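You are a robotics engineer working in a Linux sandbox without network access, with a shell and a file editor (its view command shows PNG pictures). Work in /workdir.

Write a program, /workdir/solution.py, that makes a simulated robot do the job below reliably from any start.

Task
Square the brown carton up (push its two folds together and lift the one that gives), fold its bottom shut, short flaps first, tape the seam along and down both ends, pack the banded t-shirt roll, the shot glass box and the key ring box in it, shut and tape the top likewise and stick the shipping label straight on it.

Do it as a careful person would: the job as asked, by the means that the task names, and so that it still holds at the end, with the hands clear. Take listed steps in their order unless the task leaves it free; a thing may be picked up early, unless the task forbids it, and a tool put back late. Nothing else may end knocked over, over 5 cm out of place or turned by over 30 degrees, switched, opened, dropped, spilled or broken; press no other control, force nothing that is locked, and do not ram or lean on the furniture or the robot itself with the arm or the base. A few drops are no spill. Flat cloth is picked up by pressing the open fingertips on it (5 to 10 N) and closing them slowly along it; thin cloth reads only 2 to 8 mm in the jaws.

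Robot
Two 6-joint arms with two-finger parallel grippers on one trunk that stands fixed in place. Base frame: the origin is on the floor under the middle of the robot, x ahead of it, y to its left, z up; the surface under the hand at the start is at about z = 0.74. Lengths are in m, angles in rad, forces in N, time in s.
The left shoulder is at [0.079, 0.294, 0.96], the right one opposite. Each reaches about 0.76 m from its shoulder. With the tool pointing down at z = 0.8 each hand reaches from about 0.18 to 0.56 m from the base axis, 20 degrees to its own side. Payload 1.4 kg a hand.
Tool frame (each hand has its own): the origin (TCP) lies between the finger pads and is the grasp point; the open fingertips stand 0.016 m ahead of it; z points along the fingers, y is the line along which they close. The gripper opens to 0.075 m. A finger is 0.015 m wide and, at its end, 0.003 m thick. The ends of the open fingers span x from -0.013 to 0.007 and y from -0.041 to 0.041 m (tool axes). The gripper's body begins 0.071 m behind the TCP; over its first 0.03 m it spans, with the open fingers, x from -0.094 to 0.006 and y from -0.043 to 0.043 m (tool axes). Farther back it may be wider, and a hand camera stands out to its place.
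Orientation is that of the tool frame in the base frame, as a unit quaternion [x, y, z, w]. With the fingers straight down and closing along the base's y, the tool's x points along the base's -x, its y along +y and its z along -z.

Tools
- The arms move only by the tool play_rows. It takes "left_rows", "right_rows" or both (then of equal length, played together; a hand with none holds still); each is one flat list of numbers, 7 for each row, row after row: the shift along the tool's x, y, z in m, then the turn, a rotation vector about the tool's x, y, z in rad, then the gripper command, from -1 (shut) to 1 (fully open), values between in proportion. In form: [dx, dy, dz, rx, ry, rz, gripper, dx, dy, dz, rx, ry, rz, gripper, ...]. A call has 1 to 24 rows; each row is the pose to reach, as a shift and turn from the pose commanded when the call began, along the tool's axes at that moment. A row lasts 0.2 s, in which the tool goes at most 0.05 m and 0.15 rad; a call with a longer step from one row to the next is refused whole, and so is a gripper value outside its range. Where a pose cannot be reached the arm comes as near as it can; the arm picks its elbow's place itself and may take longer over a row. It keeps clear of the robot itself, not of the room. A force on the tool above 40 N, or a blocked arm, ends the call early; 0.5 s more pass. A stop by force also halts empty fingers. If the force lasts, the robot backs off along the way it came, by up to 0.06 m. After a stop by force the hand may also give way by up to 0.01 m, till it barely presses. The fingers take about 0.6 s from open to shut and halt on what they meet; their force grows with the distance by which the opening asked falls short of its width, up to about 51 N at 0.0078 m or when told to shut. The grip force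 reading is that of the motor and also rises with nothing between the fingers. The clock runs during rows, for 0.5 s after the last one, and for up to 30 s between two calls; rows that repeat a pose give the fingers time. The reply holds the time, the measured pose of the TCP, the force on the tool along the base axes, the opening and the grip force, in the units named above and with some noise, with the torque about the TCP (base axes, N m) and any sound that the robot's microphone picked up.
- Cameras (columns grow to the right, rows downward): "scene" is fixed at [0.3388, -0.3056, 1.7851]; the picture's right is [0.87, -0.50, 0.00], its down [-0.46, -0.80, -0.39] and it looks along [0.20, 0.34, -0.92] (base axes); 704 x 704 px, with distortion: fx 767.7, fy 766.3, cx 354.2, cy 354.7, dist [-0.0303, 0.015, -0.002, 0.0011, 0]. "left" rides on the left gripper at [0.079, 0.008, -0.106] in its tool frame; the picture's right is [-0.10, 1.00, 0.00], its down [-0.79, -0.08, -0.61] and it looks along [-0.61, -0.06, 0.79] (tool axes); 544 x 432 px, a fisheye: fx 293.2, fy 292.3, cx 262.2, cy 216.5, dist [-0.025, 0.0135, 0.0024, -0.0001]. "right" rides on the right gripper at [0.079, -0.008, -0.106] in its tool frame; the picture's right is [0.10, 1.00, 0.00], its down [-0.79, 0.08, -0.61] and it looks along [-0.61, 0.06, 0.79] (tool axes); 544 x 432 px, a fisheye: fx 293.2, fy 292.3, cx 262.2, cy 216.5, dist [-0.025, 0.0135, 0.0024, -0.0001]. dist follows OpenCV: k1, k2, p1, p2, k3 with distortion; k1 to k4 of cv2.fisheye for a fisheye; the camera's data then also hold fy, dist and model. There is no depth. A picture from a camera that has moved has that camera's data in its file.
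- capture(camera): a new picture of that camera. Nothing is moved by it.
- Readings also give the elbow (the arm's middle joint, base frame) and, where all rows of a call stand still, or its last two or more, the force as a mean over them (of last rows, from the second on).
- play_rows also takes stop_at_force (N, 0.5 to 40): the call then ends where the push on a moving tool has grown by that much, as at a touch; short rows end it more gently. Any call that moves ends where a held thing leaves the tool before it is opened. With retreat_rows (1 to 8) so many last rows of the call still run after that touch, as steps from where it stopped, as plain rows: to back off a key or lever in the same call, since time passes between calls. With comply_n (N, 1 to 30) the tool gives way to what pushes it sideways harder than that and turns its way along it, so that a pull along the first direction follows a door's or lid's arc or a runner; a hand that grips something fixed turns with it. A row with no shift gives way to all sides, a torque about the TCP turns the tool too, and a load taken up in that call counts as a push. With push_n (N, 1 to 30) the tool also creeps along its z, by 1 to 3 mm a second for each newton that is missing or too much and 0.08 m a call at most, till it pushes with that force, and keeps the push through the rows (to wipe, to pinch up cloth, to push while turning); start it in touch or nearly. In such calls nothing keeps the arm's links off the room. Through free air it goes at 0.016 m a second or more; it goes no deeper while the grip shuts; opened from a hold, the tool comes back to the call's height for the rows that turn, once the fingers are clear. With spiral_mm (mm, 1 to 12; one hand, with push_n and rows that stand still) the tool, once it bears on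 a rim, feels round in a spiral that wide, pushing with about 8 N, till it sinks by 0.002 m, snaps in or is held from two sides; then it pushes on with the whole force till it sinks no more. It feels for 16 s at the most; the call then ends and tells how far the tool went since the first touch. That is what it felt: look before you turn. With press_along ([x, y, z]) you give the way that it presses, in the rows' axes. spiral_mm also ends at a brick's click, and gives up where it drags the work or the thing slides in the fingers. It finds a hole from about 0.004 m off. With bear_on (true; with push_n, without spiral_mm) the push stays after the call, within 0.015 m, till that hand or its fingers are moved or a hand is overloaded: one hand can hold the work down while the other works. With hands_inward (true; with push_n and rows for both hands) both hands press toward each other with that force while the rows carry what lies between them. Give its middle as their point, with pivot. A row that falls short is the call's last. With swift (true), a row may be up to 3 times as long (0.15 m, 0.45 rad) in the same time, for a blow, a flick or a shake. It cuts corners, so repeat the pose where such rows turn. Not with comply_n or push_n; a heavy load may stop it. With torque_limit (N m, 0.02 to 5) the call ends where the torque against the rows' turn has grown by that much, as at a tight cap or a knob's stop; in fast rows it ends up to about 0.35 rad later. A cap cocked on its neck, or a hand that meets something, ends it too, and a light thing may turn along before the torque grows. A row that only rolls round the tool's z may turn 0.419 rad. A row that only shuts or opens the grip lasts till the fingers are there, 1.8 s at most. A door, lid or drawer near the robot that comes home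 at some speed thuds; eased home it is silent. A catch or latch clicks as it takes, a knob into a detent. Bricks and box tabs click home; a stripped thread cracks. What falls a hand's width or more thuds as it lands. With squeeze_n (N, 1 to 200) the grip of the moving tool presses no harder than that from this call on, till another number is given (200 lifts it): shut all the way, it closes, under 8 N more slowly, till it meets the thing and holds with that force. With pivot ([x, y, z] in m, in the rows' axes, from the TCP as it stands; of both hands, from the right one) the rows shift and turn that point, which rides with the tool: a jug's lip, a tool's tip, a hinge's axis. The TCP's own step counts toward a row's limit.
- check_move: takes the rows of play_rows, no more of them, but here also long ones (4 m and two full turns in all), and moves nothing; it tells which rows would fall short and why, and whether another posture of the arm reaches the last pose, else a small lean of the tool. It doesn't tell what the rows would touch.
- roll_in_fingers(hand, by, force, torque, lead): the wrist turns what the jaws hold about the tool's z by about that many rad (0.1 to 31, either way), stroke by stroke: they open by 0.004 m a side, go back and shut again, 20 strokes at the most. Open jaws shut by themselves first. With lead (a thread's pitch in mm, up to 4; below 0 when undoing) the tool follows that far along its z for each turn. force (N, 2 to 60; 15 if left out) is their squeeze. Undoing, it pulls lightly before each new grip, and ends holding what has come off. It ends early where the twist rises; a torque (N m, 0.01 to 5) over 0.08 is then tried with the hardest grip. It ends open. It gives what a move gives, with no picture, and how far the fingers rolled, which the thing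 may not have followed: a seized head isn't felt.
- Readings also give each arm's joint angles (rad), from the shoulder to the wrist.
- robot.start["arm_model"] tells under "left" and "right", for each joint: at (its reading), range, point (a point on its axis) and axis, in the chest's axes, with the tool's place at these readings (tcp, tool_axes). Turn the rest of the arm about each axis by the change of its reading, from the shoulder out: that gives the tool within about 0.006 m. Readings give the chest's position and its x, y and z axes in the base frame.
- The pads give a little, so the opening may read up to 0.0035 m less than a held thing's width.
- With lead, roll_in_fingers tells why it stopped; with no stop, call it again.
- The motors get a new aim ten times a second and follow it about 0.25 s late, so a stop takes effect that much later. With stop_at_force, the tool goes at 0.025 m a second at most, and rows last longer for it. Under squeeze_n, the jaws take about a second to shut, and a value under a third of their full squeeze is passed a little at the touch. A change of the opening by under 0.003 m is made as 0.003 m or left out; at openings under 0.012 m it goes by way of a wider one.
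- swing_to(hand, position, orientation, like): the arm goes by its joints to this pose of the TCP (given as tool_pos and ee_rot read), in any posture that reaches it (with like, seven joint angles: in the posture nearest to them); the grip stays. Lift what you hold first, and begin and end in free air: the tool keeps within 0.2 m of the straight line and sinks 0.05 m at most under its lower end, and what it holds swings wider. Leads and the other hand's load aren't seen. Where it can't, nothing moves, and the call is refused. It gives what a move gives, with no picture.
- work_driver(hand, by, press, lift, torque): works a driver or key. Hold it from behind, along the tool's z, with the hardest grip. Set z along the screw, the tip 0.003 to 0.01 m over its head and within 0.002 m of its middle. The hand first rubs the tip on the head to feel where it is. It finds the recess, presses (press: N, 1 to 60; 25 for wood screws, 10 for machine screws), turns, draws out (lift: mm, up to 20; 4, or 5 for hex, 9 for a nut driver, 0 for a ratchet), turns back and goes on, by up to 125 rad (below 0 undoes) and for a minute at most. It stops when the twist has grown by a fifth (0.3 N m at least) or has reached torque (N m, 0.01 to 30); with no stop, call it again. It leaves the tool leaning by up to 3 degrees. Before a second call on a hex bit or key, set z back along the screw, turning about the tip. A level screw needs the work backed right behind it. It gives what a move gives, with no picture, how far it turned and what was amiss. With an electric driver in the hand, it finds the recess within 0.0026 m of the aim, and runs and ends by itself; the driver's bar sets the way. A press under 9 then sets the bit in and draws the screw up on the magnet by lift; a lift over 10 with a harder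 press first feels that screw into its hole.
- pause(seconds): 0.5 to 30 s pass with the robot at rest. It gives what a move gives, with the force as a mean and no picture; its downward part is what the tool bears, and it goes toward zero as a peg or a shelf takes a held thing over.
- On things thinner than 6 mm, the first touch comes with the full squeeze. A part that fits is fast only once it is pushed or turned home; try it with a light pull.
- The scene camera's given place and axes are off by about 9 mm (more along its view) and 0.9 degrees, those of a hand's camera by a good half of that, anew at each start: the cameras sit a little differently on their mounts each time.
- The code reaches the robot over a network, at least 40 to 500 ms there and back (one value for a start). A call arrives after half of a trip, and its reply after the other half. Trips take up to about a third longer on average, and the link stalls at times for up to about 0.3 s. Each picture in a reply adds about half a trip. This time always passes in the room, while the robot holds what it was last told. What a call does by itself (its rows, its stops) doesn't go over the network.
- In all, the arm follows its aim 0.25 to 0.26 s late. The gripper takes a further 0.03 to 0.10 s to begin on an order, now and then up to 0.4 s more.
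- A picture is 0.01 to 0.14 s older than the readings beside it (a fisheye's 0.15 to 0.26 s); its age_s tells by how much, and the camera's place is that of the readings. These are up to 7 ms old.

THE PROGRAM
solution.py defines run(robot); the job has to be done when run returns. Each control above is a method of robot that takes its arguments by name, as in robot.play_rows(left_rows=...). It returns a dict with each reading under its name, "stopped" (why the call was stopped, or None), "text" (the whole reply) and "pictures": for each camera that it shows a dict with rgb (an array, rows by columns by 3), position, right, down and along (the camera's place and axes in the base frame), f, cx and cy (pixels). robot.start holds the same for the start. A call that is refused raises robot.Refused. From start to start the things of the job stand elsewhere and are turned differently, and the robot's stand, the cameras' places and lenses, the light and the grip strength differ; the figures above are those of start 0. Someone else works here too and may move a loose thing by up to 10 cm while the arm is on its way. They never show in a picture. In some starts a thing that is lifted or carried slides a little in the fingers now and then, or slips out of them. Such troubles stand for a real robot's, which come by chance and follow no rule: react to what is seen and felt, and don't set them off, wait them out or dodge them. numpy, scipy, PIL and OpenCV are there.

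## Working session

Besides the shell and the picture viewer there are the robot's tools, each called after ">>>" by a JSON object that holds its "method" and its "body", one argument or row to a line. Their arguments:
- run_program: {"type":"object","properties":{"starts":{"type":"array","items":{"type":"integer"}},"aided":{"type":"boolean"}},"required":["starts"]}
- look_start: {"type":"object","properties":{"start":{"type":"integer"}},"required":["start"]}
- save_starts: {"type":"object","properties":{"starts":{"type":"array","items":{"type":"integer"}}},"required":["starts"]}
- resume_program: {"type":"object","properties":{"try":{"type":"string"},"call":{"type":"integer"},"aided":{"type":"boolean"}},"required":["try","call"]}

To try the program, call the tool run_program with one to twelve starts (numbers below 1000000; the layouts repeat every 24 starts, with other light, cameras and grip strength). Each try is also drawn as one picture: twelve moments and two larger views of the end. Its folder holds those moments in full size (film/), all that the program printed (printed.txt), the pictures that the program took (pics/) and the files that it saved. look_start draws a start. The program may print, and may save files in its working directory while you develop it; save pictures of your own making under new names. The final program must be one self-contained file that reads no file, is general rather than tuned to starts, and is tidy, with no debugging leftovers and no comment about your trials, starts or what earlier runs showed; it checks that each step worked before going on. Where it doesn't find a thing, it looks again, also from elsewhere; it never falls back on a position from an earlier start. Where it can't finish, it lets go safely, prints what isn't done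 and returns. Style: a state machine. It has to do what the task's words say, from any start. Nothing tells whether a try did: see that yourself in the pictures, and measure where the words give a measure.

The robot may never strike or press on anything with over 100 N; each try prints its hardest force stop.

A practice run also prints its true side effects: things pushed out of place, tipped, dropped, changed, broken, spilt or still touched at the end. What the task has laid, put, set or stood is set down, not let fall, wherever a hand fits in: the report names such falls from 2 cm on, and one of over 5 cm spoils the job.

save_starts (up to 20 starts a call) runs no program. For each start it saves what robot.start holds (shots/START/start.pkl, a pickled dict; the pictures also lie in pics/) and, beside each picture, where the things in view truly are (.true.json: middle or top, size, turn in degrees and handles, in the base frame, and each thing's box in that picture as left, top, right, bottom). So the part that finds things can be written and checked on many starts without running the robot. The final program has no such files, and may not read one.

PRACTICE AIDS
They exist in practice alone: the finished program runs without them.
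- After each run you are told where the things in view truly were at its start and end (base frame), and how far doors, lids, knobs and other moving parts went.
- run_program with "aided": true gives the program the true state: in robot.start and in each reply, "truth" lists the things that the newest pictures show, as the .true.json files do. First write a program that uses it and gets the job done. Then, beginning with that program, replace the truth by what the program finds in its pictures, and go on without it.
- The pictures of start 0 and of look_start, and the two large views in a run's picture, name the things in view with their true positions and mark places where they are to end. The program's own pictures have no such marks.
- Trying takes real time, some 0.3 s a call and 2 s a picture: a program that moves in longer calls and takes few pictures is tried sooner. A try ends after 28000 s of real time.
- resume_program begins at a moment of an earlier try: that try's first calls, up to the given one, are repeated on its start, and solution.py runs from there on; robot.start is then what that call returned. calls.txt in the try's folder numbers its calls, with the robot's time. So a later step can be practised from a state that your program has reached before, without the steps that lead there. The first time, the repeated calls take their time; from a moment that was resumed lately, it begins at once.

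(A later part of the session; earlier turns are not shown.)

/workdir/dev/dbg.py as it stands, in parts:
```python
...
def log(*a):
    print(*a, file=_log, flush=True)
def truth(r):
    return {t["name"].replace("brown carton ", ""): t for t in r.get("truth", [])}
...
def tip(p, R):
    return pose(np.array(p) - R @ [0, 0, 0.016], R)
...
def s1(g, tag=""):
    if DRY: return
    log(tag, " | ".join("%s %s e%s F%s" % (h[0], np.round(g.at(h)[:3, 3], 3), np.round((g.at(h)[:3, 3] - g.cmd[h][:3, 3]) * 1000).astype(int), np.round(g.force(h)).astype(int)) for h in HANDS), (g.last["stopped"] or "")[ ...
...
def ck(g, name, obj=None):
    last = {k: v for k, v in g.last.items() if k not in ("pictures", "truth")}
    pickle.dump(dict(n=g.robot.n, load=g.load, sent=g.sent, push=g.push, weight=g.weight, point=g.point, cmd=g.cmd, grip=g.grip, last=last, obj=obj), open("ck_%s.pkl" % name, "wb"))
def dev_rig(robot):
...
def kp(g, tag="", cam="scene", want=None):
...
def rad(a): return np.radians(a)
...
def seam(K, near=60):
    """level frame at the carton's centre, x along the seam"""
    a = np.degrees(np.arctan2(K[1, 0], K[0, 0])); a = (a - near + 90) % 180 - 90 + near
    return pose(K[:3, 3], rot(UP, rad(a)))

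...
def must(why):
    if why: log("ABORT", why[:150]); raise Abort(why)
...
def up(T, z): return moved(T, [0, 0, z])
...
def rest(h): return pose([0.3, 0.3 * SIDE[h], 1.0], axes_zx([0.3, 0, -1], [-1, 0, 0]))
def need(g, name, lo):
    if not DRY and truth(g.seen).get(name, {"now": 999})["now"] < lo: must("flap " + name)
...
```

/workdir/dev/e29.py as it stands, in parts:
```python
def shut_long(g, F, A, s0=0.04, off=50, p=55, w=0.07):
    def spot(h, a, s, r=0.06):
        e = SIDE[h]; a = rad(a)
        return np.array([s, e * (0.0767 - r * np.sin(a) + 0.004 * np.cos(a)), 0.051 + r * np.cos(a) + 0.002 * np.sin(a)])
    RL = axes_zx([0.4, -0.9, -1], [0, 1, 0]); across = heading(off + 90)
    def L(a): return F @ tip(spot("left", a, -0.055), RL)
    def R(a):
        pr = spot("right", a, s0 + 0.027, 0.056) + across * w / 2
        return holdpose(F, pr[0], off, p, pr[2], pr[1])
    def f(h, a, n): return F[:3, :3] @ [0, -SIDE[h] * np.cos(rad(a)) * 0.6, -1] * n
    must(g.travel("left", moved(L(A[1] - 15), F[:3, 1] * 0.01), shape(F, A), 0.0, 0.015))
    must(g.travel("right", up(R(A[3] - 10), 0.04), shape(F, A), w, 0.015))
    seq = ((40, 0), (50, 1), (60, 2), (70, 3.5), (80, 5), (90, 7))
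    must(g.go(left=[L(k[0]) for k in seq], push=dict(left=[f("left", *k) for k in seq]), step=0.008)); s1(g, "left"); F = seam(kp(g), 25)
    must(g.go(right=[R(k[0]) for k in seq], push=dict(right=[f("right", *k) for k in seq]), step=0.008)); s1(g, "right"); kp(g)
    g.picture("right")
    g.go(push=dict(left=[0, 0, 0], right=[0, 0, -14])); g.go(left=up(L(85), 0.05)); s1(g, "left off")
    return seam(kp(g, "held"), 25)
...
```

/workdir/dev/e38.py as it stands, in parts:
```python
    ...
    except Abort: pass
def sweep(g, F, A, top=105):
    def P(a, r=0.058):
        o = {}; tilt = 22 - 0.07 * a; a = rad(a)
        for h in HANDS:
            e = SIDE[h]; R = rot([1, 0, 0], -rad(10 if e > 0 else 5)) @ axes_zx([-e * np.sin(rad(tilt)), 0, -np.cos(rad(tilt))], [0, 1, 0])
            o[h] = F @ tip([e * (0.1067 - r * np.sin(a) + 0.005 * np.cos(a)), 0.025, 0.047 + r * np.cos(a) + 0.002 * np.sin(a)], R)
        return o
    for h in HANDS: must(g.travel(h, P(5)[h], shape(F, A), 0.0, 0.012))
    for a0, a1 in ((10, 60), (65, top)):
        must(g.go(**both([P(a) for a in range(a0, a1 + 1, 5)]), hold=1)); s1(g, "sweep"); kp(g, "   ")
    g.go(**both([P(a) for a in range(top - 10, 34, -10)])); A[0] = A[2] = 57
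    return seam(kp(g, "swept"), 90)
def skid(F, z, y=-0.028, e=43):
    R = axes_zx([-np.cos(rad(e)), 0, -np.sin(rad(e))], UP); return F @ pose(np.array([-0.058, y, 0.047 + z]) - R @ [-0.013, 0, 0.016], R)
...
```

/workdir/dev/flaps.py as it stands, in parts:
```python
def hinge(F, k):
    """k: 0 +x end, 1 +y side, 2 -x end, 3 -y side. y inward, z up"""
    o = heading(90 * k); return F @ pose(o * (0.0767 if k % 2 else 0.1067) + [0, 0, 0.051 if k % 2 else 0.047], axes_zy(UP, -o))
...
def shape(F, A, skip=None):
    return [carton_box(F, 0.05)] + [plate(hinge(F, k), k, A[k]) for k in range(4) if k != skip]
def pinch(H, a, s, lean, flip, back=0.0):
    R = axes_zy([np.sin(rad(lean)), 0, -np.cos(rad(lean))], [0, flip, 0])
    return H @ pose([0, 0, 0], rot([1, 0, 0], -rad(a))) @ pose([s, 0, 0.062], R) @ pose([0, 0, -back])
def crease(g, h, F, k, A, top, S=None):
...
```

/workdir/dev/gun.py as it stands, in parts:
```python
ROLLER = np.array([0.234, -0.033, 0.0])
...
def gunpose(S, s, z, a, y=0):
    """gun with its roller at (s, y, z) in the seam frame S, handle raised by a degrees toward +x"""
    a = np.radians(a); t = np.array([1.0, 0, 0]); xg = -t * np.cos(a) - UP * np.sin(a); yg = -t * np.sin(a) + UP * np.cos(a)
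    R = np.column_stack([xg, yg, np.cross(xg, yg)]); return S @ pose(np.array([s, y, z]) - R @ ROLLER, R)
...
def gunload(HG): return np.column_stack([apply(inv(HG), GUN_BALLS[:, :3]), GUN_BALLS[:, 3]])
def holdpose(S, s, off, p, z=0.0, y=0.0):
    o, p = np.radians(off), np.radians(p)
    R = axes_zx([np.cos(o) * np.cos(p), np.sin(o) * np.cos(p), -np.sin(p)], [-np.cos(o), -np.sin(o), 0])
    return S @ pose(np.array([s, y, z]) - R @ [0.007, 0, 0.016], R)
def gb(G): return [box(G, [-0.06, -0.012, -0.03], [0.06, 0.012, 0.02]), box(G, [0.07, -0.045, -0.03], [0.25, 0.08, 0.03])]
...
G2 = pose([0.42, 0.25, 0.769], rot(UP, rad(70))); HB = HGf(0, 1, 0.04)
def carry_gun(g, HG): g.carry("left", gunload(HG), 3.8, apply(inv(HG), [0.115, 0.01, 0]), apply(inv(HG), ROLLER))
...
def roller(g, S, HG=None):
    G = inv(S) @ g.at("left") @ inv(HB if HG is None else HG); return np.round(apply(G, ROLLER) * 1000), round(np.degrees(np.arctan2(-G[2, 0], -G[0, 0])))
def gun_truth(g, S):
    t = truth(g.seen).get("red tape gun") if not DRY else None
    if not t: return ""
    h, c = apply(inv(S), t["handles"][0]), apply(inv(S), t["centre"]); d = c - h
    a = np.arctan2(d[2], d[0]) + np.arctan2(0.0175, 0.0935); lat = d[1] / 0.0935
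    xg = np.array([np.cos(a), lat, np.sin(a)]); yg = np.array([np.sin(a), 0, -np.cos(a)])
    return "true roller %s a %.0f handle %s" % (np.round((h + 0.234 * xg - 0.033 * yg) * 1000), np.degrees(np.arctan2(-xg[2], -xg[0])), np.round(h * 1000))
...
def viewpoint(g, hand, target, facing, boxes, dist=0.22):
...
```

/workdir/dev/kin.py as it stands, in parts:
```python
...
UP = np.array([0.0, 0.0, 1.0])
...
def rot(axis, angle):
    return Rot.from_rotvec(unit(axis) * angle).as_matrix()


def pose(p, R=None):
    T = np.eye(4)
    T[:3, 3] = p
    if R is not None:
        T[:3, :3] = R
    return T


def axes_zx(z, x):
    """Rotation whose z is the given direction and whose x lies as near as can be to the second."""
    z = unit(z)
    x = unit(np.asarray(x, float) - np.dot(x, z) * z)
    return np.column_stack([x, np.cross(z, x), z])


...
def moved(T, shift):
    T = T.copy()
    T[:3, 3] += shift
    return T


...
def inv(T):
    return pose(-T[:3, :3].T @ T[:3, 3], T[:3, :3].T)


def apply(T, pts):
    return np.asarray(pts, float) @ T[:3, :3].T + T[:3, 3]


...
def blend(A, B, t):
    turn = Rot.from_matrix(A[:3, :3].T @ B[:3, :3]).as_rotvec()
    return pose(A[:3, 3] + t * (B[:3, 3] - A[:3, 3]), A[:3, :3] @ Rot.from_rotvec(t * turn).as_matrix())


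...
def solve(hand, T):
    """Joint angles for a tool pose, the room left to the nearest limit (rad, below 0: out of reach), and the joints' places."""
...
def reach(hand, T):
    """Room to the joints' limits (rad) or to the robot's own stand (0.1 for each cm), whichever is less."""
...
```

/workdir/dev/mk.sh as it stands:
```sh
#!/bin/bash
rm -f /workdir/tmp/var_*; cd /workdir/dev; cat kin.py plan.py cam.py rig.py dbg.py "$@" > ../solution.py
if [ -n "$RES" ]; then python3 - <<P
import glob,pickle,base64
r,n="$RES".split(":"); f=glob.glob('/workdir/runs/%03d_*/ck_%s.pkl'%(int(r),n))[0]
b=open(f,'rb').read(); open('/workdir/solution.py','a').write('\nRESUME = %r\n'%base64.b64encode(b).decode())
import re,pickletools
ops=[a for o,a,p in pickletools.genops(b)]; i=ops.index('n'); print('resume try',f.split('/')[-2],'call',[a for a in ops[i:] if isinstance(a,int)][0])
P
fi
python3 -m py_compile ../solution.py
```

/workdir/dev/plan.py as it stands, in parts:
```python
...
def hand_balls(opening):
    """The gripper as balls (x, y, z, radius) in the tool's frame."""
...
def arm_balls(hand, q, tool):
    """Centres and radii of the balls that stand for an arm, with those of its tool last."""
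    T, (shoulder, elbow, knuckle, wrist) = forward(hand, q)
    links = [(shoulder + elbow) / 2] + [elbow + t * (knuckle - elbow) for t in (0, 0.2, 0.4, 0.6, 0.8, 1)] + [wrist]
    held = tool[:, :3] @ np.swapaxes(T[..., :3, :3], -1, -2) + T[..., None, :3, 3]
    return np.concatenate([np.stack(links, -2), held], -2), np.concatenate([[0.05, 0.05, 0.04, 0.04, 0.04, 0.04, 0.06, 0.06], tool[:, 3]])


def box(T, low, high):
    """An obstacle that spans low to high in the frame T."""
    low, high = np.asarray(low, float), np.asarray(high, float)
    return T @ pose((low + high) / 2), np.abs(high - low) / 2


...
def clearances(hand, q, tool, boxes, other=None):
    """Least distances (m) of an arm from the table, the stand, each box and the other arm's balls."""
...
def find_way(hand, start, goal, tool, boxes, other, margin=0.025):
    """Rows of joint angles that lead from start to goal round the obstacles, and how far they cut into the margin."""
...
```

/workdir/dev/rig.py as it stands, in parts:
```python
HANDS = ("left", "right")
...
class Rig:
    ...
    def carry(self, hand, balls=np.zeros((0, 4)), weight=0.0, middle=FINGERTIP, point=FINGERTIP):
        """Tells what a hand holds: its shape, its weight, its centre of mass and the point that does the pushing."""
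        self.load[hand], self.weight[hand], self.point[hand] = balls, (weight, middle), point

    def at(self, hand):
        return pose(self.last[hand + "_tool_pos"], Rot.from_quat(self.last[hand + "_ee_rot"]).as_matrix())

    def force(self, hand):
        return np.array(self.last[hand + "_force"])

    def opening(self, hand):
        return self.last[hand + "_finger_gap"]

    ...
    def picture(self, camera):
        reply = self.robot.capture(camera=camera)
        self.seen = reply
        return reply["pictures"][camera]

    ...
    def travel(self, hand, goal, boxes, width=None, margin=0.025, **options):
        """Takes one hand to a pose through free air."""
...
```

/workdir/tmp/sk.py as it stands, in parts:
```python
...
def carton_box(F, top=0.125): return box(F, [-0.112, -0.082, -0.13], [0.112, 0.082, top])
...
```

View /workdir/tmp/a.png

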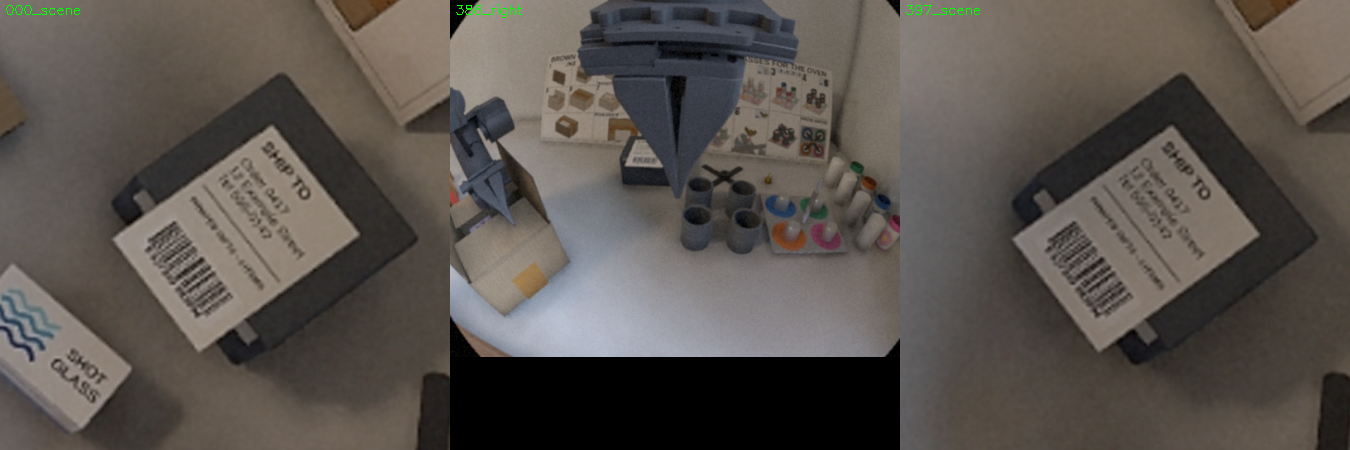

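```bash
cd /workdir; python3 - <<'E'
a=open('dev/e29.py').read().split('def run')[0]
b=open('dev/e38.py').read()
b=b[b.index('def sweep'):b.index('def go')].replace('e=43','e=47')
open('dev/steps.py','w').write(a+b+'''
def latch(g, F, A):
    must(g.travel("right", rest("right"), shape(F, A), None, 0.012))
    g.carry("left", point=np.array([-0.05, 0, -0.025]))
    must(g.travel("left", skid(F, 0.06), shape(F, A), 0.0, 0.012))
    must(g.go(left=[skid(F, 0.04), skid(F, 0.02), skid(F, -0.008)], push=dict(left=[[0, 0, 0], [0, 0, -3], [0, 0, -5]]), step=0.008)); s1(g, "skid"); F = seam(kp(g), 65)
    A[0] = A[2] = 95; H = hinge(F, 1); top = 50; p = (0.085, -68, -1)
    must(g.travel("right", up(pinch(H, 0, *p, 0.01), 0.035), shape(F, A), 0.05, 0.012)); must(g.go(right=pinch(H, 0, *p), step=0.02)); g.go(jaws={"right": 0}, hold=4); log(g.opening("right"))
    must(g.go(right=[pinch(H, a, *p) for a in np.linspace(0, top, 9)[1:]], hold=2)); s1(g, "bent"); kp(g); A[1] = top
    must(g.go(left=skid(F, 0.09) @ pose([0, 0, -0.04]), push=dict(left=[0, 0, 0]), step=0.02)); g.carry("left")
    def L(a, r=0.058):
        a = rad(a); return F @ tip([0.04, 0.0767 - r * np.sin(a) + 0.004 * np.cos(a), 0.051 + r * np.cos(a) + 0.002 * np.sin(a)], axes_zx([-0.5, -0.6, -1], [0, 1, 0]))
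    def f(a, n): return F[:3, :3] @ [0, -np.cos(rad(a)) * 0.6, -1] * n
    must(g.travel("left", L(25), shape(F, A), 0.0, 0.012)); must(g.go(left=L(50), push=dict(left=f(50, 2)), step=0.01))
    g.go(jaws={"right": 0.03}, hold=2); kp(g, "handed"); must(g.go(right=pinch(H, top, *p, 0.04), step=0.02))
    must(g.go(left=[L(a) for a in (60, 70, 80, 90)], push=dict(left=[f(*k) for k in ((60, 3), (70, 4), (80, 5.5), (90, 7))]), step=0.008, hold=2)); s1(g, "pressed"); kp(g)
    must(g.go(left=[L(a) for a in (80, 60, 40, 25)], push=dict(left=[0, 0, 0]))); A[1] = 45
    must(g.travel("left", rest("left"), shape(F, A), None, 0.012)); return seam(kp(g, "latched"), 65)
''')
E
cat > dev/e39.py <<'E'
def run(robot):
    try: go(robot)
    except Abort: pass
def go(robot):
    g = dev_rig(robot); F = g.obj; A = [53, 0, 53, 0]
    F = latch(g, F, A); ck(g, "latched", F); need(g, "left top flap", 82)
    F = crease(g, "right", F, 3, A, 50, pose([0.41, 0.0, 0.795], rot(UP, rad(22)))); ck(g, "turned", F)
    must(g.travel("right", rest("right"), shape(F, A), None, 0.015))
    F = shut_long(g, F, A); S = up(F, 0.053); ck(g, "held", F); need(g, "front top flap", 75); need(g, "back top flap", 75)
    must(g.travel("left", up(G2 @ HB, 0.06), [carton_box(F, 0.06)] + gb(G2), 0.06)); kp(g)
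    must(g.go(left=G2 @ HB, step=0.02)); g.go(jaws={"left": 0}, hold=5); log(g.opening("left")); s1(g, "held")
    carry_gun(g, HB); must(g.go(left=up(G2 @ HB, 0.08), step=0.02))
    must(g.travel("left", gunpose(S, -0.15, -0.04, 94) @ HB, [carton_box(F, 0.055)], None, 0.02)); log(roller(g, S)); kp(g); log(gun_truth(g, S)); ck(g, "pre", F)
E
sed -i 's/    seq = ((40, 0), (50, 1), (60, 2), (70, 3.5), (80, 5), (90, 7))/    seq = ((40, 0), (50, 1), (60, 2), (70, 3.5), (80, 5), (90, 7)); seq2 = ((20, 0), (30, 1), (40, 2), (50, 3), (60, 3.5), (70, 4), (80, 5), (90, 7))/; s/R(k\[0\]) for k in seq\], push=dict(right=\[f("right", \*k) for k in seq\])/R(k[0]) for k in seq2], push=dict(right=[f("right", *k) for k in seq2])/' dev/steps.py
RES=60:swept dev/mk.sh gun.py flaps.py steps.py e39.py; dev/dry
```

```text
resume try 060_start14 call 313
0.0
   choose right [0.125 0.463 0.008] [-0.08 50.    1.  ]
0.0
!!ARMS 0.005
0.0
!!CUT left 0.056
ABORT no free way
```

```bash
cd /workdir; cat > tmp/tp.py <<'E'
import itertools,sys
for f in ('kin','plan'): exec(open(f'dev/{f}.py').read())
rad=np.radians; np.set_printoptions(precision=3,suppress=True,linewidth=200); HANDS=('left','right')
def heading(a): return np.array([np.cos(rad(a)), np.sin(rad(a)), 0.0])
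exec(open('dev/gun.py').read())
tl=np.vstack([hand_balls(0.022),gunload(HB)]); tr_=hand_balls(0.07)
for zt in (0.848,0.919):
  for x,y,psi in ((0.41,0,22),(0.41,0,30),(0.44,0,25),(0.41,0.03,25),(0.44,0.03,30)):
    S=pose([x,y,zt],rot(UP,rad(psi)))
    st=[(-0.15,-0.04,94),(-0.121,-0.065,94),(-0.121,0,94),(-0.07,0.0125,98)]; mid=[(0,0.0125,90),(0.06,0.0125,50)]; en=[(0.121,0,42),(0.121,-0.065,42),(0.16,0.05,60)]
    Q=lambda L: np.array([solve('left',gunpose(S,*k)@HB)[0] for k in L])
    rr=[reach('left',gunpose(S,*k)@HB) for k in st+mid+en]
    o=[]
    for s0,off,p in ((0.04,50,55),(0.04,58,40),(0.05,45,55),(0.055,40,60)):
        H=holdpose(S,s0+0.0,off,p,0,-0.004); ob=arm_balls('right',solve('right',H)[0],tr_)
        o.append([reach('right',H),*clearances('left',Q(st),tl,[],ob)[:,-1]])
    H=holdpose(S,-0.055,45,55,0,-0.01); ob=arm_balls('right',solve('right',H)[0],tr_)
    print(zt,x,y,psi,np.round(rr,2),'end hold',round(reach('right',H),2),clearances('left',Q(mid[1:]+en),tl,[],ob)[:,-1].min().round(3)); print('   ',*np.array(o))
E
python3 tmp/tp.py
```

```text
0.848 0.41 0 22 [0.33 0.33 0.46 0.51 0.69 0.52 0.43 0.43 0.46] end hold 1.0 0.026
    [1.05  0.05  0.053 0.032 0.021] [0.899 0.067 0.066 0.054 0.029] [1.07  0.048 0.052 0.029 0.02 ] [0.939 0.044 0.05  0.02  0.014]
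0.848 0.41 0 30 [0.3  0.35 0.48 0.56 0.67 0.64 0.53 0.53 0.56] end hold 1.05 0.026
    [0.966 0.029 0.04  0.007 0.003] [0.817 0.044 0.049 0.033 0.029] [0.995 0.027 0.039 0.004 0.002] [ 0.857  0.024  0.032 -0.004 -0.004]
0.848 0.44 0 25 [0.45 0.35 0.54 0.59 0.78 0.55 0.47 0.47 0.49] end hold 1.14 0.026
    [0.902 0.031 0.04  0.015 0.011] [0.849 0.05  0.053 0.043 0.029] [0.857 0.029 0.039 0.012 0.008] [0.623 0.024 0.03  0.004 0.002]
0.848 0.41 0.03 25 [0.28 0.26 0.41 0.45 0.63 0.5  0.41 0.41 0.43] end hold 1.1 0.026
    [0.998 0.046 0.05  0.031 0.022] [0.901 0.066 0.064 0.055 0.029] [0.965 0.044 0.048 0.028 0.02 ] [0.713 0.039 0.044 0.019 0.013]
0.848 0.44 0.03 30 [0.41 0.35 0.5  0.54 0.7  0.57 0.47 0.47 0.5 ] end hold 1.14 0.026
    [0.647 0.02  0.032 0.009 0.005] [0.83  0.041 0.046 0.037 0.029] [0.605 0.018 0.028 0.006 0.002] [ 0.379  0.009  0.016 -0.001 -0.004]
0.919 0.41 0 22 [0.33 0.48 0.52 0.73 0.9  0.52 0.43 0.43 0.33] end hold 0.99 0.026
    [0.797 0.036 0.039 0.03  0.021] [0.899 0.06  0.057 0.053 0.029] [0.818 0.034 0.038 0.029 0.019] [0.618 0.03  0.028 0.019 0.012]
0.919 0.41 0 30 [0.3  0.48 0.48 0.7  0.88 0.64 0.53 0.53 0.56] end hold 0.92 0.026
    [0.712 0.01  0.018 0.007 0.002] [0.817 0.031 0.038 0.033 0.029] [ 0.742  0.009  0.015  0.004 -0.   ] [ 0.534  0.001  0.005 -0.006 -0.005]
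0.919 0.44 0 25 [0.55 0.56 0.75 0.8  0.94 0.55 0.32 0.47 0.16] end hold 0.93 0.026
    [0.587 0.018 0.023 0.016 0.01 ] [0.849 0.042 0.044 0.041 0.029] [0.547 0.016 0.019 0.014 0.008] [0.314 0.012 0.007 0.005 0.   ]
0.919 0.41 0.03 25 [0.28 0.42 0.47 0.68 0.84 0.5  0.41 0.41 0.43] end hold 0.97 0.026
    [0.697 0.035 0.037 0.029 0.022] [0.901 0.06  0.057 0.054 0.029] [0.65  0.033 0.036 0.029 0.019] [0.4   0.029 0.024 0.02  0.012]
0.919 0.44 0.03 30 [0.5  0.52 0.69 0.76 0.91 0.57 0.47 0.47 0.42] end hold 0.88 0.026
    [0.345 0.011 0.012 0.011 0.005] [0.746 0.035 0.038 0.037 0.029] [0.307 0.01  0.008 0.008 0.002] [ 0.082  0.002 -0.003 -0.003 -0.005]
```

```bash
cd /workdir; cat > tmp/dbg1.py <<'E'
exec(open('tmp/tp.py').read().split('for zt')[0])
import time
S=pose([0.41,0,0.848],rot(UP,rad(22))); H=holdpose(S,0.04,50,55,0,-0.004); ob=arm_balls('right',solve('right',H)[0],tr_)
A=moved(G2@HB,[0,0,0.08]); B=gunpose(S,-0.15,-0.04,94)@HB; bx=[box(S,[-.112,-.082,-.18],[.112,.082,.002])]
qa,qb=solve('left',A)[0],solve('left',B)[0]; print(qa,qb)
q=np.linspace(qa,qb,9); print(clearances('left',q,tl,bx,ob))
t=time.time(); q,c=find_way('left',A,B,tl,bx,ob,0.02); print(c,time.time()-t); print(q[::6]); print(clearances('left',q[::6],tl,bx,ob))
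E
python3 tmp/dbg1.py
```

```text
[ 0.149  0.457  1.813  0.872  1.571 -1.771] [ 1.136 -0.089  2.694 -1.034  1.52  -0.07 ]
[[ 0.051  0.22   0.302  0.261  0.093  0.134]
 [ 0.047  0.223  0.269  0.244  0.037  0.09 ]
 [ 0.041  0.215  0.235  0.216 -0.004  0.044]
 [ 0.036  0.2    0.197  0.188  0.006 -0.014]
 [ 0.034  0.181  0.158  0.16  -0.004 -0.026]
 [ 0.038  0.158  0.119  0.132 -0.055 -0.018]
 [ 0.029  0.116  0.081  0.104 -0.058  0.011]
 [ 0.033  0.064  0.045  0.078 -0.07   0.041]
 [ 0.055  0.028  0.013  0.052  0.024  0.05 ]]
0.05413956337033861 2.7763469219207764
[[ 0.149  0.457  1.813  0.872  1.571 -1.771]
 [ 0.232 -0.03   1.967  0.763  1.404 -1.734]
 [ 0.315 -0.517  2.121  0.654  1.236 -1.696]
 [ 0.308 -0.435  1.866  0.371  0.951 -1.472]
 [ 0.301 -0.353  1.612  0.088  0.666 -1.248]
 [ 0.587  0.029  1.081 -0.305  1.01  -1.082]
 [ 0.873  0.411  0.55  -0.698  1.354 -0.916]
 [ 1.004  0.161  1.622 -0.866  1.437 -0.493]
 [ 1.136 -0.089  2.694 -1.034  1.52  -0.07 ]]
[[0.051 0.22  0.302 0.261 0.093 0.134]
 [0.16  0.247 0.198 0.218 0.13  0.08 ]
 [0.263 0.272 0.082 0.183 0.21  0.127]
 [0.29  0.388 0.088 0.249 0.29  0.153]
 [0.294 0.441 0.089 0.294 0.383 0.193]
 [0.302 0.493 0.124 0.358 0.351 0.295]
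 [0.291 0.498 0.128 0.39  0.305 0.238]
 [0.3   0.334 0.109 0.273 0.321 0.043]
 [0.055 0.028 0.013 0.052 0.024 0.05 ]]
```

```bash
cd /workdir; cat >> tmp/dbg1.py <<'E'
for v in ((-0.10,0.05,90,0.16),(-0.14,0.04,94,0.12),(-0.15,0.03,94,0.08)):
    V=gunpose(S,*v)@HB; print(v,reach('left',V)); q,c=find_way('left',A,V,tl,bx,ob,0.02); print(c,np.abs(np.diff(q,axis=0)).sum(0)); P=[blend(V,B,t) for t in np.linspace(0,1,9)]
    print(clearances('left',np.array([solve('left',T)[0] for T in P]),tl,bx,ob).min(0), min(reach('left',T) for T in P))
E
python3 tmp/dbg1.py | tail -9
```

```text
(-0.1, 0.05, 90, 0.16) -0.007304671913599611
0.0 [0.3   1.482 0.868 0.957 0.738 1.771]
[ 0.055  0.028  0.004  0.03  -0.     0.05 ] -0.007304671913599611
(-0.14, 0.04, 94, 0.12) -0.10793658424510265
0.0 [0.937 1.421 1.156 1.604 1.738 1.701]
[ 0.055  0.028 -0.011  0.034  0.019  0.05 ] -0.10793658424510265
(-0.15, 0.03, 94, 0.08) 0.014300289298531457
0.0 [0.963 1.18  1.18  1.845 0.411 1.847]
[ 0.055  0.028 -0.015  0.041  0.024  0.05 ] 0.014300289298531457
```

```bash
cd /workdir; python3 - <<'E'
exec(open('tmp/tp.py').read().split('for zt')[0])
for zt in (0.848,0.919):
  S=pose([0.41,0,zt],rot(UP,rad(22))); H=holdpose(S,0.04,55,45,0,-0.004); ob=arm_balls('right',solve('right',H)[0],tr_)
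  A=moved(G2@HB,[0,0,0.08]); bx=[box(S,[-.112,-.082,-.18],[.112,.082,.002])]
  for vs in (((-0.03,0.045,85,0.11),(-0.14,0.035,94,0.01),(-0.15,-0.04,94,0)),((0.0,0.05,70,0.13),(-0.07,0.04,85,0.05),(-0.145,0.03,94,0.0),(-0.15,-0.04,94,0))):
    V=[gunpose(S,*v)@HB for v in vs]; q,c=find_way('left',A,V[0],tl,bx,ob,0.02); print(c,np.abs(np.diff(q,axis=0)).sum(0)); P=[blend(a,b,t) for a,b in zip(V,V[1:]) for t in np.linspace(0,1,9)]
    print(clearances('left',np.array([solve('left',T)[0] for T in P]),tl,bx,ob).min(0), min(reach('left',T) for T in P))
E
```

```text
0.0 [0.145 0.929 0.72  1.361 0.893 1.858]
[0.055 0.028 0.013 0.052 0.019 0.05 ] 0.330243688441654
0.0 [0.114 0.621 0.517 1.467 1.152 2.12 ]
[0.055 0.028 0.013 0.052 0.018 0.031] 0.330243688441654
0.0 [0.145 0.961 0.452 1.061 0.893 1.858]
[0.126 0.092 0.013 0.094 0.019 0.05 ] 0.330243688441654
0.0 [0.114 0.68  0.275 1.166 1.152 2.12 ]
[0.126 0.092 0.013 0.094 0.018 0.031] 0.330243688441654
```

```bash
cd /workdir; python3 - <<'E'
s=open('dev/e39.py').read()
s=s.replace('must(g.travel("left", gunpose(S, -0.15, -0.04, 94) @ HB, [carton_box(F, 0.055)], None, 0.02))','must(g.travel("left", gunpose(S, -0.03, 0.045, 85, 0.11) @ HB, [carton_box(F, 0.055)], None, 0.02)); kp(g); must(g.go(left=[gunpose(S, -0.145, 0.035, 94, 0.01) @ HB, gunpose(S, -0.15, -0.04, 94) @ HB], step=0.02))')
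s=s.replace("shut_long(g, F, A)","shut_long(g, F, A, 0.04, 55, 47)")
open('dev/e39.py','w').write(s)
E
RES=60:swept dev/mk.sh gun.py flaps.py steps.py e39.py; dev/dry
```

```text
resume try 060_start14 call 313
0.0
   choose right [0.125 0.463 0.008] [-0.08 50.    1.  ]
0.0
0.0
(array([-150.,   -0.,  -40.]), 94)
```

>>> {"method": "resume_program", "body": {
  "try": "060_start14",
  "call": 313,
  "aided": true
}}

```text
start 14: the program ran to its end; ended at 714 s after 50 calls; force stops 0; side effects: carton back top is still touched; carton front top is still touched; tape gun is still touched; picture: runs/061_start14/film.png
truly, at the start (base frame, m): banded t-shirt roll middle [0.453, 0.375, 0.76], turned 15.0 degrees; brown carton inside top [0.418, 0.173, 0.818], turned -88.0 degrees; shot glass box middle [0.525, -0.192, 0.762], turned -73.0 degrees; key ring box middle [0.381, -0.274, 0.753], turned 40.0 degrees; shipping label middle [0.641, -0.197, 0.815], turned -86.0 degrees; brown carton left bottom flap middle [0.377, 0.202, 0.748], turned to 0.0 degrees (shut 90.0, open 0.0); brown carton front bottom flap middle [0.374, 0.172, 0.742], turned to 0.0 degrees (shut 90.0, open 0.0); brown carton left wall middle [0.462, 0.205, 0.748], turned to 2.0 degrees (shut 90.0, open 0.0); silicone wrap middle [0.472, -0.398, 0.772], turned -90.0 degrees; silicone wrap middle [0.472, -0.315, 0.772], turned -90.0 degrees; brown carton back bottom flap middle [0.38, 0.022, 0.751], turned to 0.0 degrees (shut 90.0, open 0.0); brown carton left top flap middle [0.547, 0.208, 0.748], turned to 0.0 degrees (shut 90.0, open 0.0); brown carton front top flap middle [0.552, 0.178, 0.742], turned to 0.0 degrees (shut 90.0, open 0.0); brown carton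 right bottom flap middle [0.385, -0.008, 0.744], turned to -0.0 degrees (shut 90.0, open 0.0); brown carton back wall middle [0.468, 0.025, 0.751], turned to 178.0 degrees (shut 90.0, open 0.0); silicone wrap middle [0.555, -0.398, 0.772], turned -90.0 degrees
truly, at the end (base frame, m): brown carton middle [0.379, 0.078, 0.792], turned 23.0 degrees; shipping label middle [0.641, -0.197, 0.815], turned -86.0 degrees; brown carton right top flap middle [0.473, 0.034, 0.839], turned to 90.0 degrees (shut 90.0, open 0.0); brown carton back top flap middle [0.425, -0.028, 0.844], turned to 88.7 degrees (shut 90.0, open 0.0); brown carton front top flap middle [0.394, 0.043, 0.843], turned to 90.3 degrees (shut 90.0, open 0.0); red tape gun middle [0.209, -0.087, 0.943], turned -13.0 degrees; brown carton right wall middle [0.508, 0.049, 0.792], turned to 89.5 degrees (shut 90.0, open 0.0); brown carton back wall middle [0.44, -0.063, 0.792], turned to 90.5 degrees (shut 90.0, open 0.0); brown carton left top flap middle [0.346, -0.019, 0.839], turned to 90.0 degrees (shut 90.0, open 0.0); brown carton left wall middle [0.311, -0.035, 0.792], turned to 89.5 degrees (shut 90.0, open 0.0); label feeder middle [0.667, -0.195, 0.777], turned -86.0 degrees; silicone wrap middle [0.472, -0.315, 0.772], turned -90.0 degrees; silicone wrap middle [0.555, -0.315, 0.772], turned -90.0 degrees; silicone wrap middle [0.472, -0.398, 0.772], turned -90.0 degrees; leaflet middle [0.883, 0.017, 0.879], turned -92.0 degrees; silicone wrap middle [0.555, -0.398, 0.772], turned -90.0 degrees
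truly, parts that move: brown carton left bottom flap turns from 90 (shut) to 0 (open) degrees: 0 at the start, 0 to 89.9 on the way, 89.7 at the end; brown carton front bottom flap turns from 90 (shut) to 0 (open) degrees: 0 at the start, 0 to 90.3 on the way, 90 at the end; brown carton left wall turns from 90 (shut) to 0 (open) degrees: 2 at the start, 2 to 89.6 on the way, 89.5 at the end; brown carton back bottom flap turns from 90 (shut) to 0 (open) degrees: 0 at the start, 0 to 90 on the way, 90 at the end; brown carton left top flap turns from 90 (shut) to 0 (open) degrees: 0 at the start, -0.2 to 99 on the way, 90 at the end; brown carton front top flap turns from 90 (shut) to 0 (open) degrees: 0 at the start, -0.7 to 90.3 on the way, 90.3 at the end; brown carton right bottom flap turns from 90 (shut) to 0 (open) degrees: -0 at the start, -0 to 90 on the way, 89.7 at the end; brown carton back wall turns from 90 (shut) to 0 (open) degrees: 178 at the start, 90.4 to 178 on the way, 90.5 at the end
```

```bash
cd /workdir; dev/show | sed 's/[a-z]*B=[0-9]* //g; s/[a-z]*wall=[0-9]* //g' | cut -c1-200
```

```text
/workdir/runs/061_start14/
skid l [ 0.36  -0.053  0.859] e[-1 -6  7] F[-1 -2  8] | r [ 0.3   -0.299  1.   ] e[0 1 0] F[0 0 0] 
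 #317 t=616 leftT=84 rightT=90 | c [0.369 0.023 0.793] x [-0.48 -0.88  0.  ] z [ 0. -0.  1.]
0.0026
bent l [ 0.36  -0.052  0.858] e[-2 -4  6] F[-1 -1  5] | r [ 0.302 -0.036  0.886] e[0 2 3] F[0 1 2] 
 #322 t=627 frontT=47 leftT=87 rightT=91 | c [0.37  0.024 0.793] x [-0.47 -0.88 -0.  ] z [-0. -0.  1.]
handed #327 t=637 frontT=46 leftT=87 rightT=86 | c [0.371 0.024 0.792] x [-0.48 -0.88  0.  ] z [ 0. -0.  1.]
pressed l [0.372 0.076 0.862] e[5 0 4] F[1 0 7] | r [ 0.294 -0.075  0.893] e[-1  1  0] F[ 2  0 -1] 
 #330 t=642 frontT=79 leftT=89 rightT=89 | c [0.377 0.019 0.792] x [-0.53 -0.85  0.  ] z [0. 0. 1.]
latched #333 t=647 frontT=38 leftT=87 rightT=85 | c [0.377 0.019 0.792] x [-0.53 -0.85 -0.  ] z [-0. -0.  1.]
   choose right [0.125 0.463 0.008] [-0.08 50.    1.  ]
0.0026
bent l [0.299 0.298 0.998] e[-1 -2 -2] F[-1  0 -1] | r [ 0.347 -0.052  0.886] e[0 5 0] F[ 0  3 -1] 
    #339 t=663 backT=48 frontT=37 leftT=86 rightT=87 | c [0.411 0.009 0.793] x [-0.92 -0.4   0.  ] z [-0.  0.  1.]
creased 3 #343 t=669 backT=23 frontT=37 leftT=86 rightT=85 | c [0.409 0.007 0.792] x [-0.92 -0.4  -0.  ] z [-0.  0.  1.]
left l [0.343 0.009 0.854] e[-1  1 -2] F[ 3 -1  6] | r [ 0.46  -0.026  0.953] e[-2 -1 -1] F[-2 -2 -1] 
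 #348 t=683 backT=23 frontT=84 leftT=89 rightT=89 | c [0.409 0.007 0.792] x [-0.92 -0.4   0.  ] z [0. 0. 1.]
right l [0.34  0.012 0.851] e[-4  4 -6] F[ 2 -1  4] | r [0.446 0.013 0.864] e[ 2 -4  2] F[-5 -3  7] 
 #350 t=688 backT=85 frontT=88 leftT=90 rightT=90 | c [0.409 0.007 0.792] x [-0.92 -0.4   0.  ] z [ 0. -0.  1.]
left off l [0.344 0.009 0.909] e[ 0  0 -3] F[ 1  0 -2] | r [0.444 0.012 0.859] e[ 0 -4 -3] F[ 0  0 14] 
held #354 t=692 backT=88 frontT=90 leftT=90 rightT=90 | c [0.41  0.007 0.792] x [-0.92 -0.4  -0.  ] z [-0.  0.  1.]
 #356 t=698 backT=88 frontT=90 leftT=90 rightT=90 | c [0.41  0.008 0.792] x [-0.92 -0.4   0.  ] z [-0.  0.  1.]
0.022
held l [0.435 0.288 0.771] e[1 1 6] F[1 0 3] | r [0.444 0.012 0.859] e[ 0 -4 -3] F[ 0  0 14] 
 #361 t=708 backT=89 frontT=90 leftT=90 rightT=90 | c [0.41  0.008 0.792] x [-0.92 -0.4   0.  ] z [-0.  0.  1.]
(array([-150.,    6.,  -46.]), 94)
 #363 t=713 backT=89 frontT=90 leftT=90 rightT=90 | c [0.41  0.007 0.792] x [-0.92 -0.39  0.  ] z [-0.  0.  1.]
true roller [-158.  -18.  -37.] a 95 handle [-213.   -0.  193.]
363 713.1 s capture
```

```bash
cd /workdir; cat >> dev/steps.py <<'E'
def stroke(g, F, dy):
    S = up(F, 0.053); X = S[:3, 0]
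    P = lambda s, z, a: gunpose(S, s, z, a, dy) @ HB
    def now(): return apply(inv(S) @ g.at("left") @ inv(HB), ROLLER)
    def rep(t): log(t, "roller", roller(g, S), g.force("left"))
    def look(t=""): kp(g, t); log("     ", gun_truth(g, S))
    floor = 0.74 - S[2, 3] + 0.0125
    must(g.go(left=P(-0.15, floor + 0.015, 94), step=0.02)); must(g.go(left=P(-0.15, floor - 0.018, 94), push=dict(left=-UP * 4), step=0.006, hold=2)); rep("table"); dz = now()[2] - floor; look()
    must(g.go(left=[P(-0.145, dz - 0.06, 94), P(-0.13, dz - 0.06, 94)], push=dict(left=[0, 0, 0]), step=0.015))
    must(g.go(left=P(-0.108, dz - 0.06, 94), push=dict(left=X * 4), step=0.005, hold=2)); rep("touch"); sw = now()[0]; look()
    must(g.go(left=P(sw, dz - 0.015, 94), push=dict(left=X * 5 + UP * 1.5), step=0.006)); rep("wall"); sw = now()[0]
    e = [(sw + 0.0125 * (1 - np.cos(t)), dz + 0.0125 * np.sin(t), np.cos(t) * X - np.sin(t) * UP) for t in rad([0, 22, 45, 68, 90])]
    must(g.go(left=[P(s, z, 94) for s, z, n in e] + [P(sw + 0.03, dz + 0.0125, 96)], push=dict(left=[n * 4 + np.cross(n, S[:3, 1]) * 1.5 for s, z, n in e] + [-UP * 5.5]), step=0.005)); rep("edge")
    zt = now()[2]; must(g.go(left=P(sw + 0.055, zt, 98), step=0.008)); rep("top"); look()
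    must(g.go(push=dict(right=[0, 0, 0]))); must(g.go(right=up(g.cmd["right"], 0.03) @ pose([0, 0, -0.07]), step=0.02))
    must(g.go(left=[P(0.0, zt, 90), P(0.06, zt + 0.006, 50)], step=0.01, turn=0.06)); rep("50"); look()
    H = holdpose(S, -0.055, 45, 55, 0.0, -0.01)
    must(g.travel("right", up(H, 0.025), [carton_box(F, 0.055)], 0.07, 0.012)); must(g.go(right=H, push=dict(right=-14 * UP), step=0.01)); s1(g, "hold")
    must(g.go(left=P(sw + 0.205, zt + 0.008, 42), step=0.01, turn=0.06)); rep("45"); zt = now()[2]
    for s in sw + np.arange(0.21, 0.28, 0.005):
        must(g.go(left=P(s, zt, 42)))
        if now()[2] < zt - 0.005: break
    se = now()[0]; rep("dropped %.3f" % (s - sw)); look()
    must(g.go(left=P(se, zt - 0.025, 42), push=dict(left=-X * 5), step=0.005)); rep("round"); se = now()[0]
    must(g.go(left=P(se, zt - 0.012, 42), step=0.005)); rep("back up")
    must(g.go(left=[P(se, zt - 0.03, 42), P(se, zt - 0.075, 42)], push=dict(left=-X * 5 - UP * 1.5), step=0.006)); rep("down"); look(); z = now()[2]
    must(g.go(left=[P(se + 0.01, z, 45), P(se + 0.05, z + 0.01, 55), P(se + 0.05, 0.06, 60)], push=dict(left=[0, 0, 0]), step=0.012)); rep("off"); look()
    must(g.go(push=dict(right=[0, 0, 0]))); must(g.go(right=up(g.cmd["right"], 0.04), step=0.02))
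    must(g.travel("left", up(G2 @ HB, 0.05), [carton_box(F, 0.055)], None, 0.02)); must(g.travel("right", rest("right"), [carton_box(F, 0.055)], 0.075)); look(); g.picture("right")
    must(g.go(left=up(G2 @ HB, 0.002), step=0.015)); g.carry("left"); g.go(left=G2 @ HB); g.go(jaws={"left": 0.075}, hold=3); g.go(left=up(G2 @ HB, 0.07)); F = seam(kp(g), 25); log(truth(g.seen).get("red tape gun")); ck(g, "taped", F)
    must(g.travel("left", viewpoint(g, "left", apply(F, [0.11, 0, 0.03]), X + 0.5 * UP, [carton_box(F, 0.055)] + gb(G2)), [carton_box(F, 0.055)] + gb(G2))); g.picture("left")
E
cat > dev/e40.py <<'E'
def run(robot):
    try: go(robot)
    except Abort: pass
def go(robot):
    g = dev_rig(robot); stroke(g, g.obj, 0.003)
E
RES=61:pre dev/mk.sh gun.py flaps.py steps.py e40.py; dev/dry | grep -v roller | grep -v '^ *$'
```

```text
resume try 061_start14 call 363
!!REACH left -0.01 [ 1.1409  0.3014  2.8013 -1.5319  1.5486 -0.0698] [ 0.2295 -0.0713  0.9257]
!!ARMS -0.045
None
```

```bash
cd /workdir; python3 - <<'E'
s=open('dev/steps.py').read()
s=s.replace('P(-0.15, floor + 0.015, 94), step=0.02)); must(g.go(left=P(-0.15, floor - 0.018, 94)','P(-0.14, floor + 0.015, 98), step=0.02)); must(g.go(left=P(-0.14, floor - 0.012, 98)')
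s=s.replace('must(g.go(right=up(g.cmd["right"], 0.03) @ pose([0, 0, -0.07]), step=0.02))','must(g.go(right=up(g.cmd["right"], 0.03), step=0.02)); must(g.travel("right", holdpose(S, -0.05, 60, 45, 0.03, -0.08), [carton_box(F, 0.055)], 0.07, 0.012)); log("aside")')
open('dev/steps.py','w').write(s)
E
RES=61:pre dev/mk.sh gun.py flaps.py steps.py e40.py; dev/dry | cut -c1-60| grep -v '^ *$'
```

```text
resume try 061_start14 call 363
!!REACH left 0.02 [ 1.1669  0.2882  2.8009 -1.5184  1.5746 -
table roller (array([-140.,    3., -105.]), 98) [0 0 0]
touch roller (array([-108.,    3.,  -72.]), 94) [0 0 0]
wall roller (array([-108.,    3.,  -27.]), 94) [0 0 0]
edge roller (array([-78.,   3.,   0.]), 96) [0 0 0]
top roller (array([-53.,   3.,   0.]), 98) [0 0 0]
!!ARMS 0.003
aside
!!ARMS -0.008
50 roller (array([60.,  3.,  6.]), 50) [0 0 0]
45 roller (array([97.,  3.,  8.]), 42) [0 0 0]
dropped 0.280 roller (array([172.,   3.,   8.]), 42) [0 0 0]
round roller (array([172.,   3., -17.]), 42) [0 0 0]
back up roller (array([172.,   3.,  -4.]), 42) [0 0 0]
down roller (array([172.,   3., -67.]), 42) [0 0 0]
off roller (array([222.,   3.,  60.]), 60) [0 0 0]
None
```

```bash
cd /workdir; sed -i 's/holdpose(S, -0.05, 60, 45, 0.03, -0.08)/holdpose(S, -0.07, 55, 45, 0.03, -0.10)/' dev/steps.py; RES=61:pre dev/mk.sh gun.py flaps.py steps.py e40.py; dev/dry | grep '!!'
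```

```text
resume try 061_start14 call 363
!!REACH left 0.02 [ 1.1669  0.2882  2.8009 -1.5184  1.5746 -0.1396] [ 0.2266 -0.0726  0.928 ]
```

>>> {"method": "resume_program", "body": {
  "try": "061_start14",
  "call": 363,
  "aided": true
}}

```text
start 14: the program ran to its end; ended at 792 s after 44 calls; force stops 0; side effects: none; picture: runs/062_start14/film.png
truly, at the start (base frame, m): banded t-shirt roll middle [0.453, 0.375, 0.76], turned 15.0 degrees; brown carton inside top [0.418, 0.173, 0.818], turned -88.0 degrees; shot glass box middle [0.525, -0.192, 0.762], turned -73.0 degrees; key ring box middle [0.381, -0.274, 0.753], turned 40.0 degrees; shipping label middle [0.641, -0.197, 0.815], turned -86.0 degrees; brown carton left bottom flap middle [0.377, 0.202, 0.748], turned to 0.0 degrees (shut 90.0, open 0.0); brown carton front bottom flap middle [0.374, 0.172, 0.742], turned to 0.0 degrees (shut 90.0, open 0.0); brown carton left wall middle [0.462, 0.205, 0.748], turned to 2.0 degrees (shut 90.0, open 0.0); silicone wrap middle [0.472, -0.398, 0.772], turned -90.0 degrees; silicone wrap middle [0.472, -0.315, 0.772], turned -90.0 degrees; brown carton back bottom flap middle [0.38, 0.022, 0.751], turned to 0.0 degrees (shut 90.0, open 0.0); brown carton left top flap middle [0.547, 0.208, 0.748], turned to 0.0 degrees (shut 90.0, open 0.0); brown carton front top flap middle [0.552, 0.178, 0.742], turned to 0.0 degrees (shut 90.0, open 0.0); brown carton right bottom flap middle [0.385, -0.008, 0.744], turned to -0.0 degrees (shut 90.0, open 0.0); brown carton back wall middle [0.468, 0.025, 0.751], turned to 178.0 degrees (shut 90.0, open 0.0); silicone wrap middle [0.555, -0.398, 0.772], turned -90.0 degrees
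truly, at the end (base frame, m): brown carton middle [0.381, 0.084, 0.792], turned 22.0 degrees; banded t-shirt roll middle [0.424, -0.033, 0.767], turned 23.0 degrees; key ring box middle [0.395, 0.03, 0.805], turned 28.0 degrees; shipping label middle [0.641, -0.197, 0.815], turned -86.0 degrees; brown carton right top flap middle [0.474, 0.038, 0.841], turned to 87.1 degrees (shut 90.0, open 0.0); brown carton right wall middle [0.51, 0.052, 0.792], turned to 89.5 degrees (shut 90.0, open 0.0); brown carton front top flap middle [0.392, 0.056, 0.867], turned to 51.5 degrees (shut 90.0, open 0.0); brown carton back top flap middle [0.429, -0.032, 0.869], turned to 47.4 degrees (shut 90.0, open 0.0); brown carton right bottom flap middle [0.474, 0.038, 0.745], turned to 89.7 degrees (shut 90.0, open 0.0); brown carton back wall middle [0.44, -0.059, 0.792], turned to 90.5 degrees (shut 90.0, open 0.0); brown carton left top flap middle [0.347, -0.013, 0.841], turned to 87.4 degrees (shut 90.0, open 0.0); brown carton left wall middle [0.311, -0.028, 0.792], turned to 89.5 degrees (shut 90.0, open 0.0); silicone wrap middle [0.472, -0.315, 0.772], turned -90.0 degrees; silicone wrap middle [0.472, -0.398, 0.772], turned -90.0 degrees; label feeder middle [0.667, -0.195, 0.777], turned -86.0 degrees; silicone wrap middle [0.555, -0.315, 0.772], turned -90.0 degrees
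truly, parts that move: brown carton left bottom flap turns from 90 (shut) to 0 (open) degrees: 0 at the start, 0 to 89.8 on the way, 89.7 at the end; brown carton front bottom flap turns from 90 (shut) to 0 (open) degrees: 0 at the start, 0 to 90.1 on the way, 90 at the end; brown carton left wall turns from 90 (shut) to 0 (open) degrees: 2 at the start, 2 to 89.6 on the way, 89.5 at the end; brown carton back bottom flap turns from 90 (shut) to 0 (open) degrees: 0 at the start, 0 to 90 on the way, 90 at the end; brown carton left top flap turns from 90 (shut) to 0 (open) degrees: 0 at the start, 0 to 90 on the way, 87.4 at the end; brown carton front top flap turns from 90 (shut) to 0 (open) degrees: 0 at the start, -0.7 to 90.3 on the way, 51.5 at the end; brown carton right bottom flap turns from 90 (shut) to 0 (open) degrees: -0 at the start, -0 to 89.8 on the way, 89.7 at the end; brown carton back wall turns from 90 (shut) to 0 (open) degrees: 178 at the start, 90.4 to 178 on the way, 90.5 at the end
```

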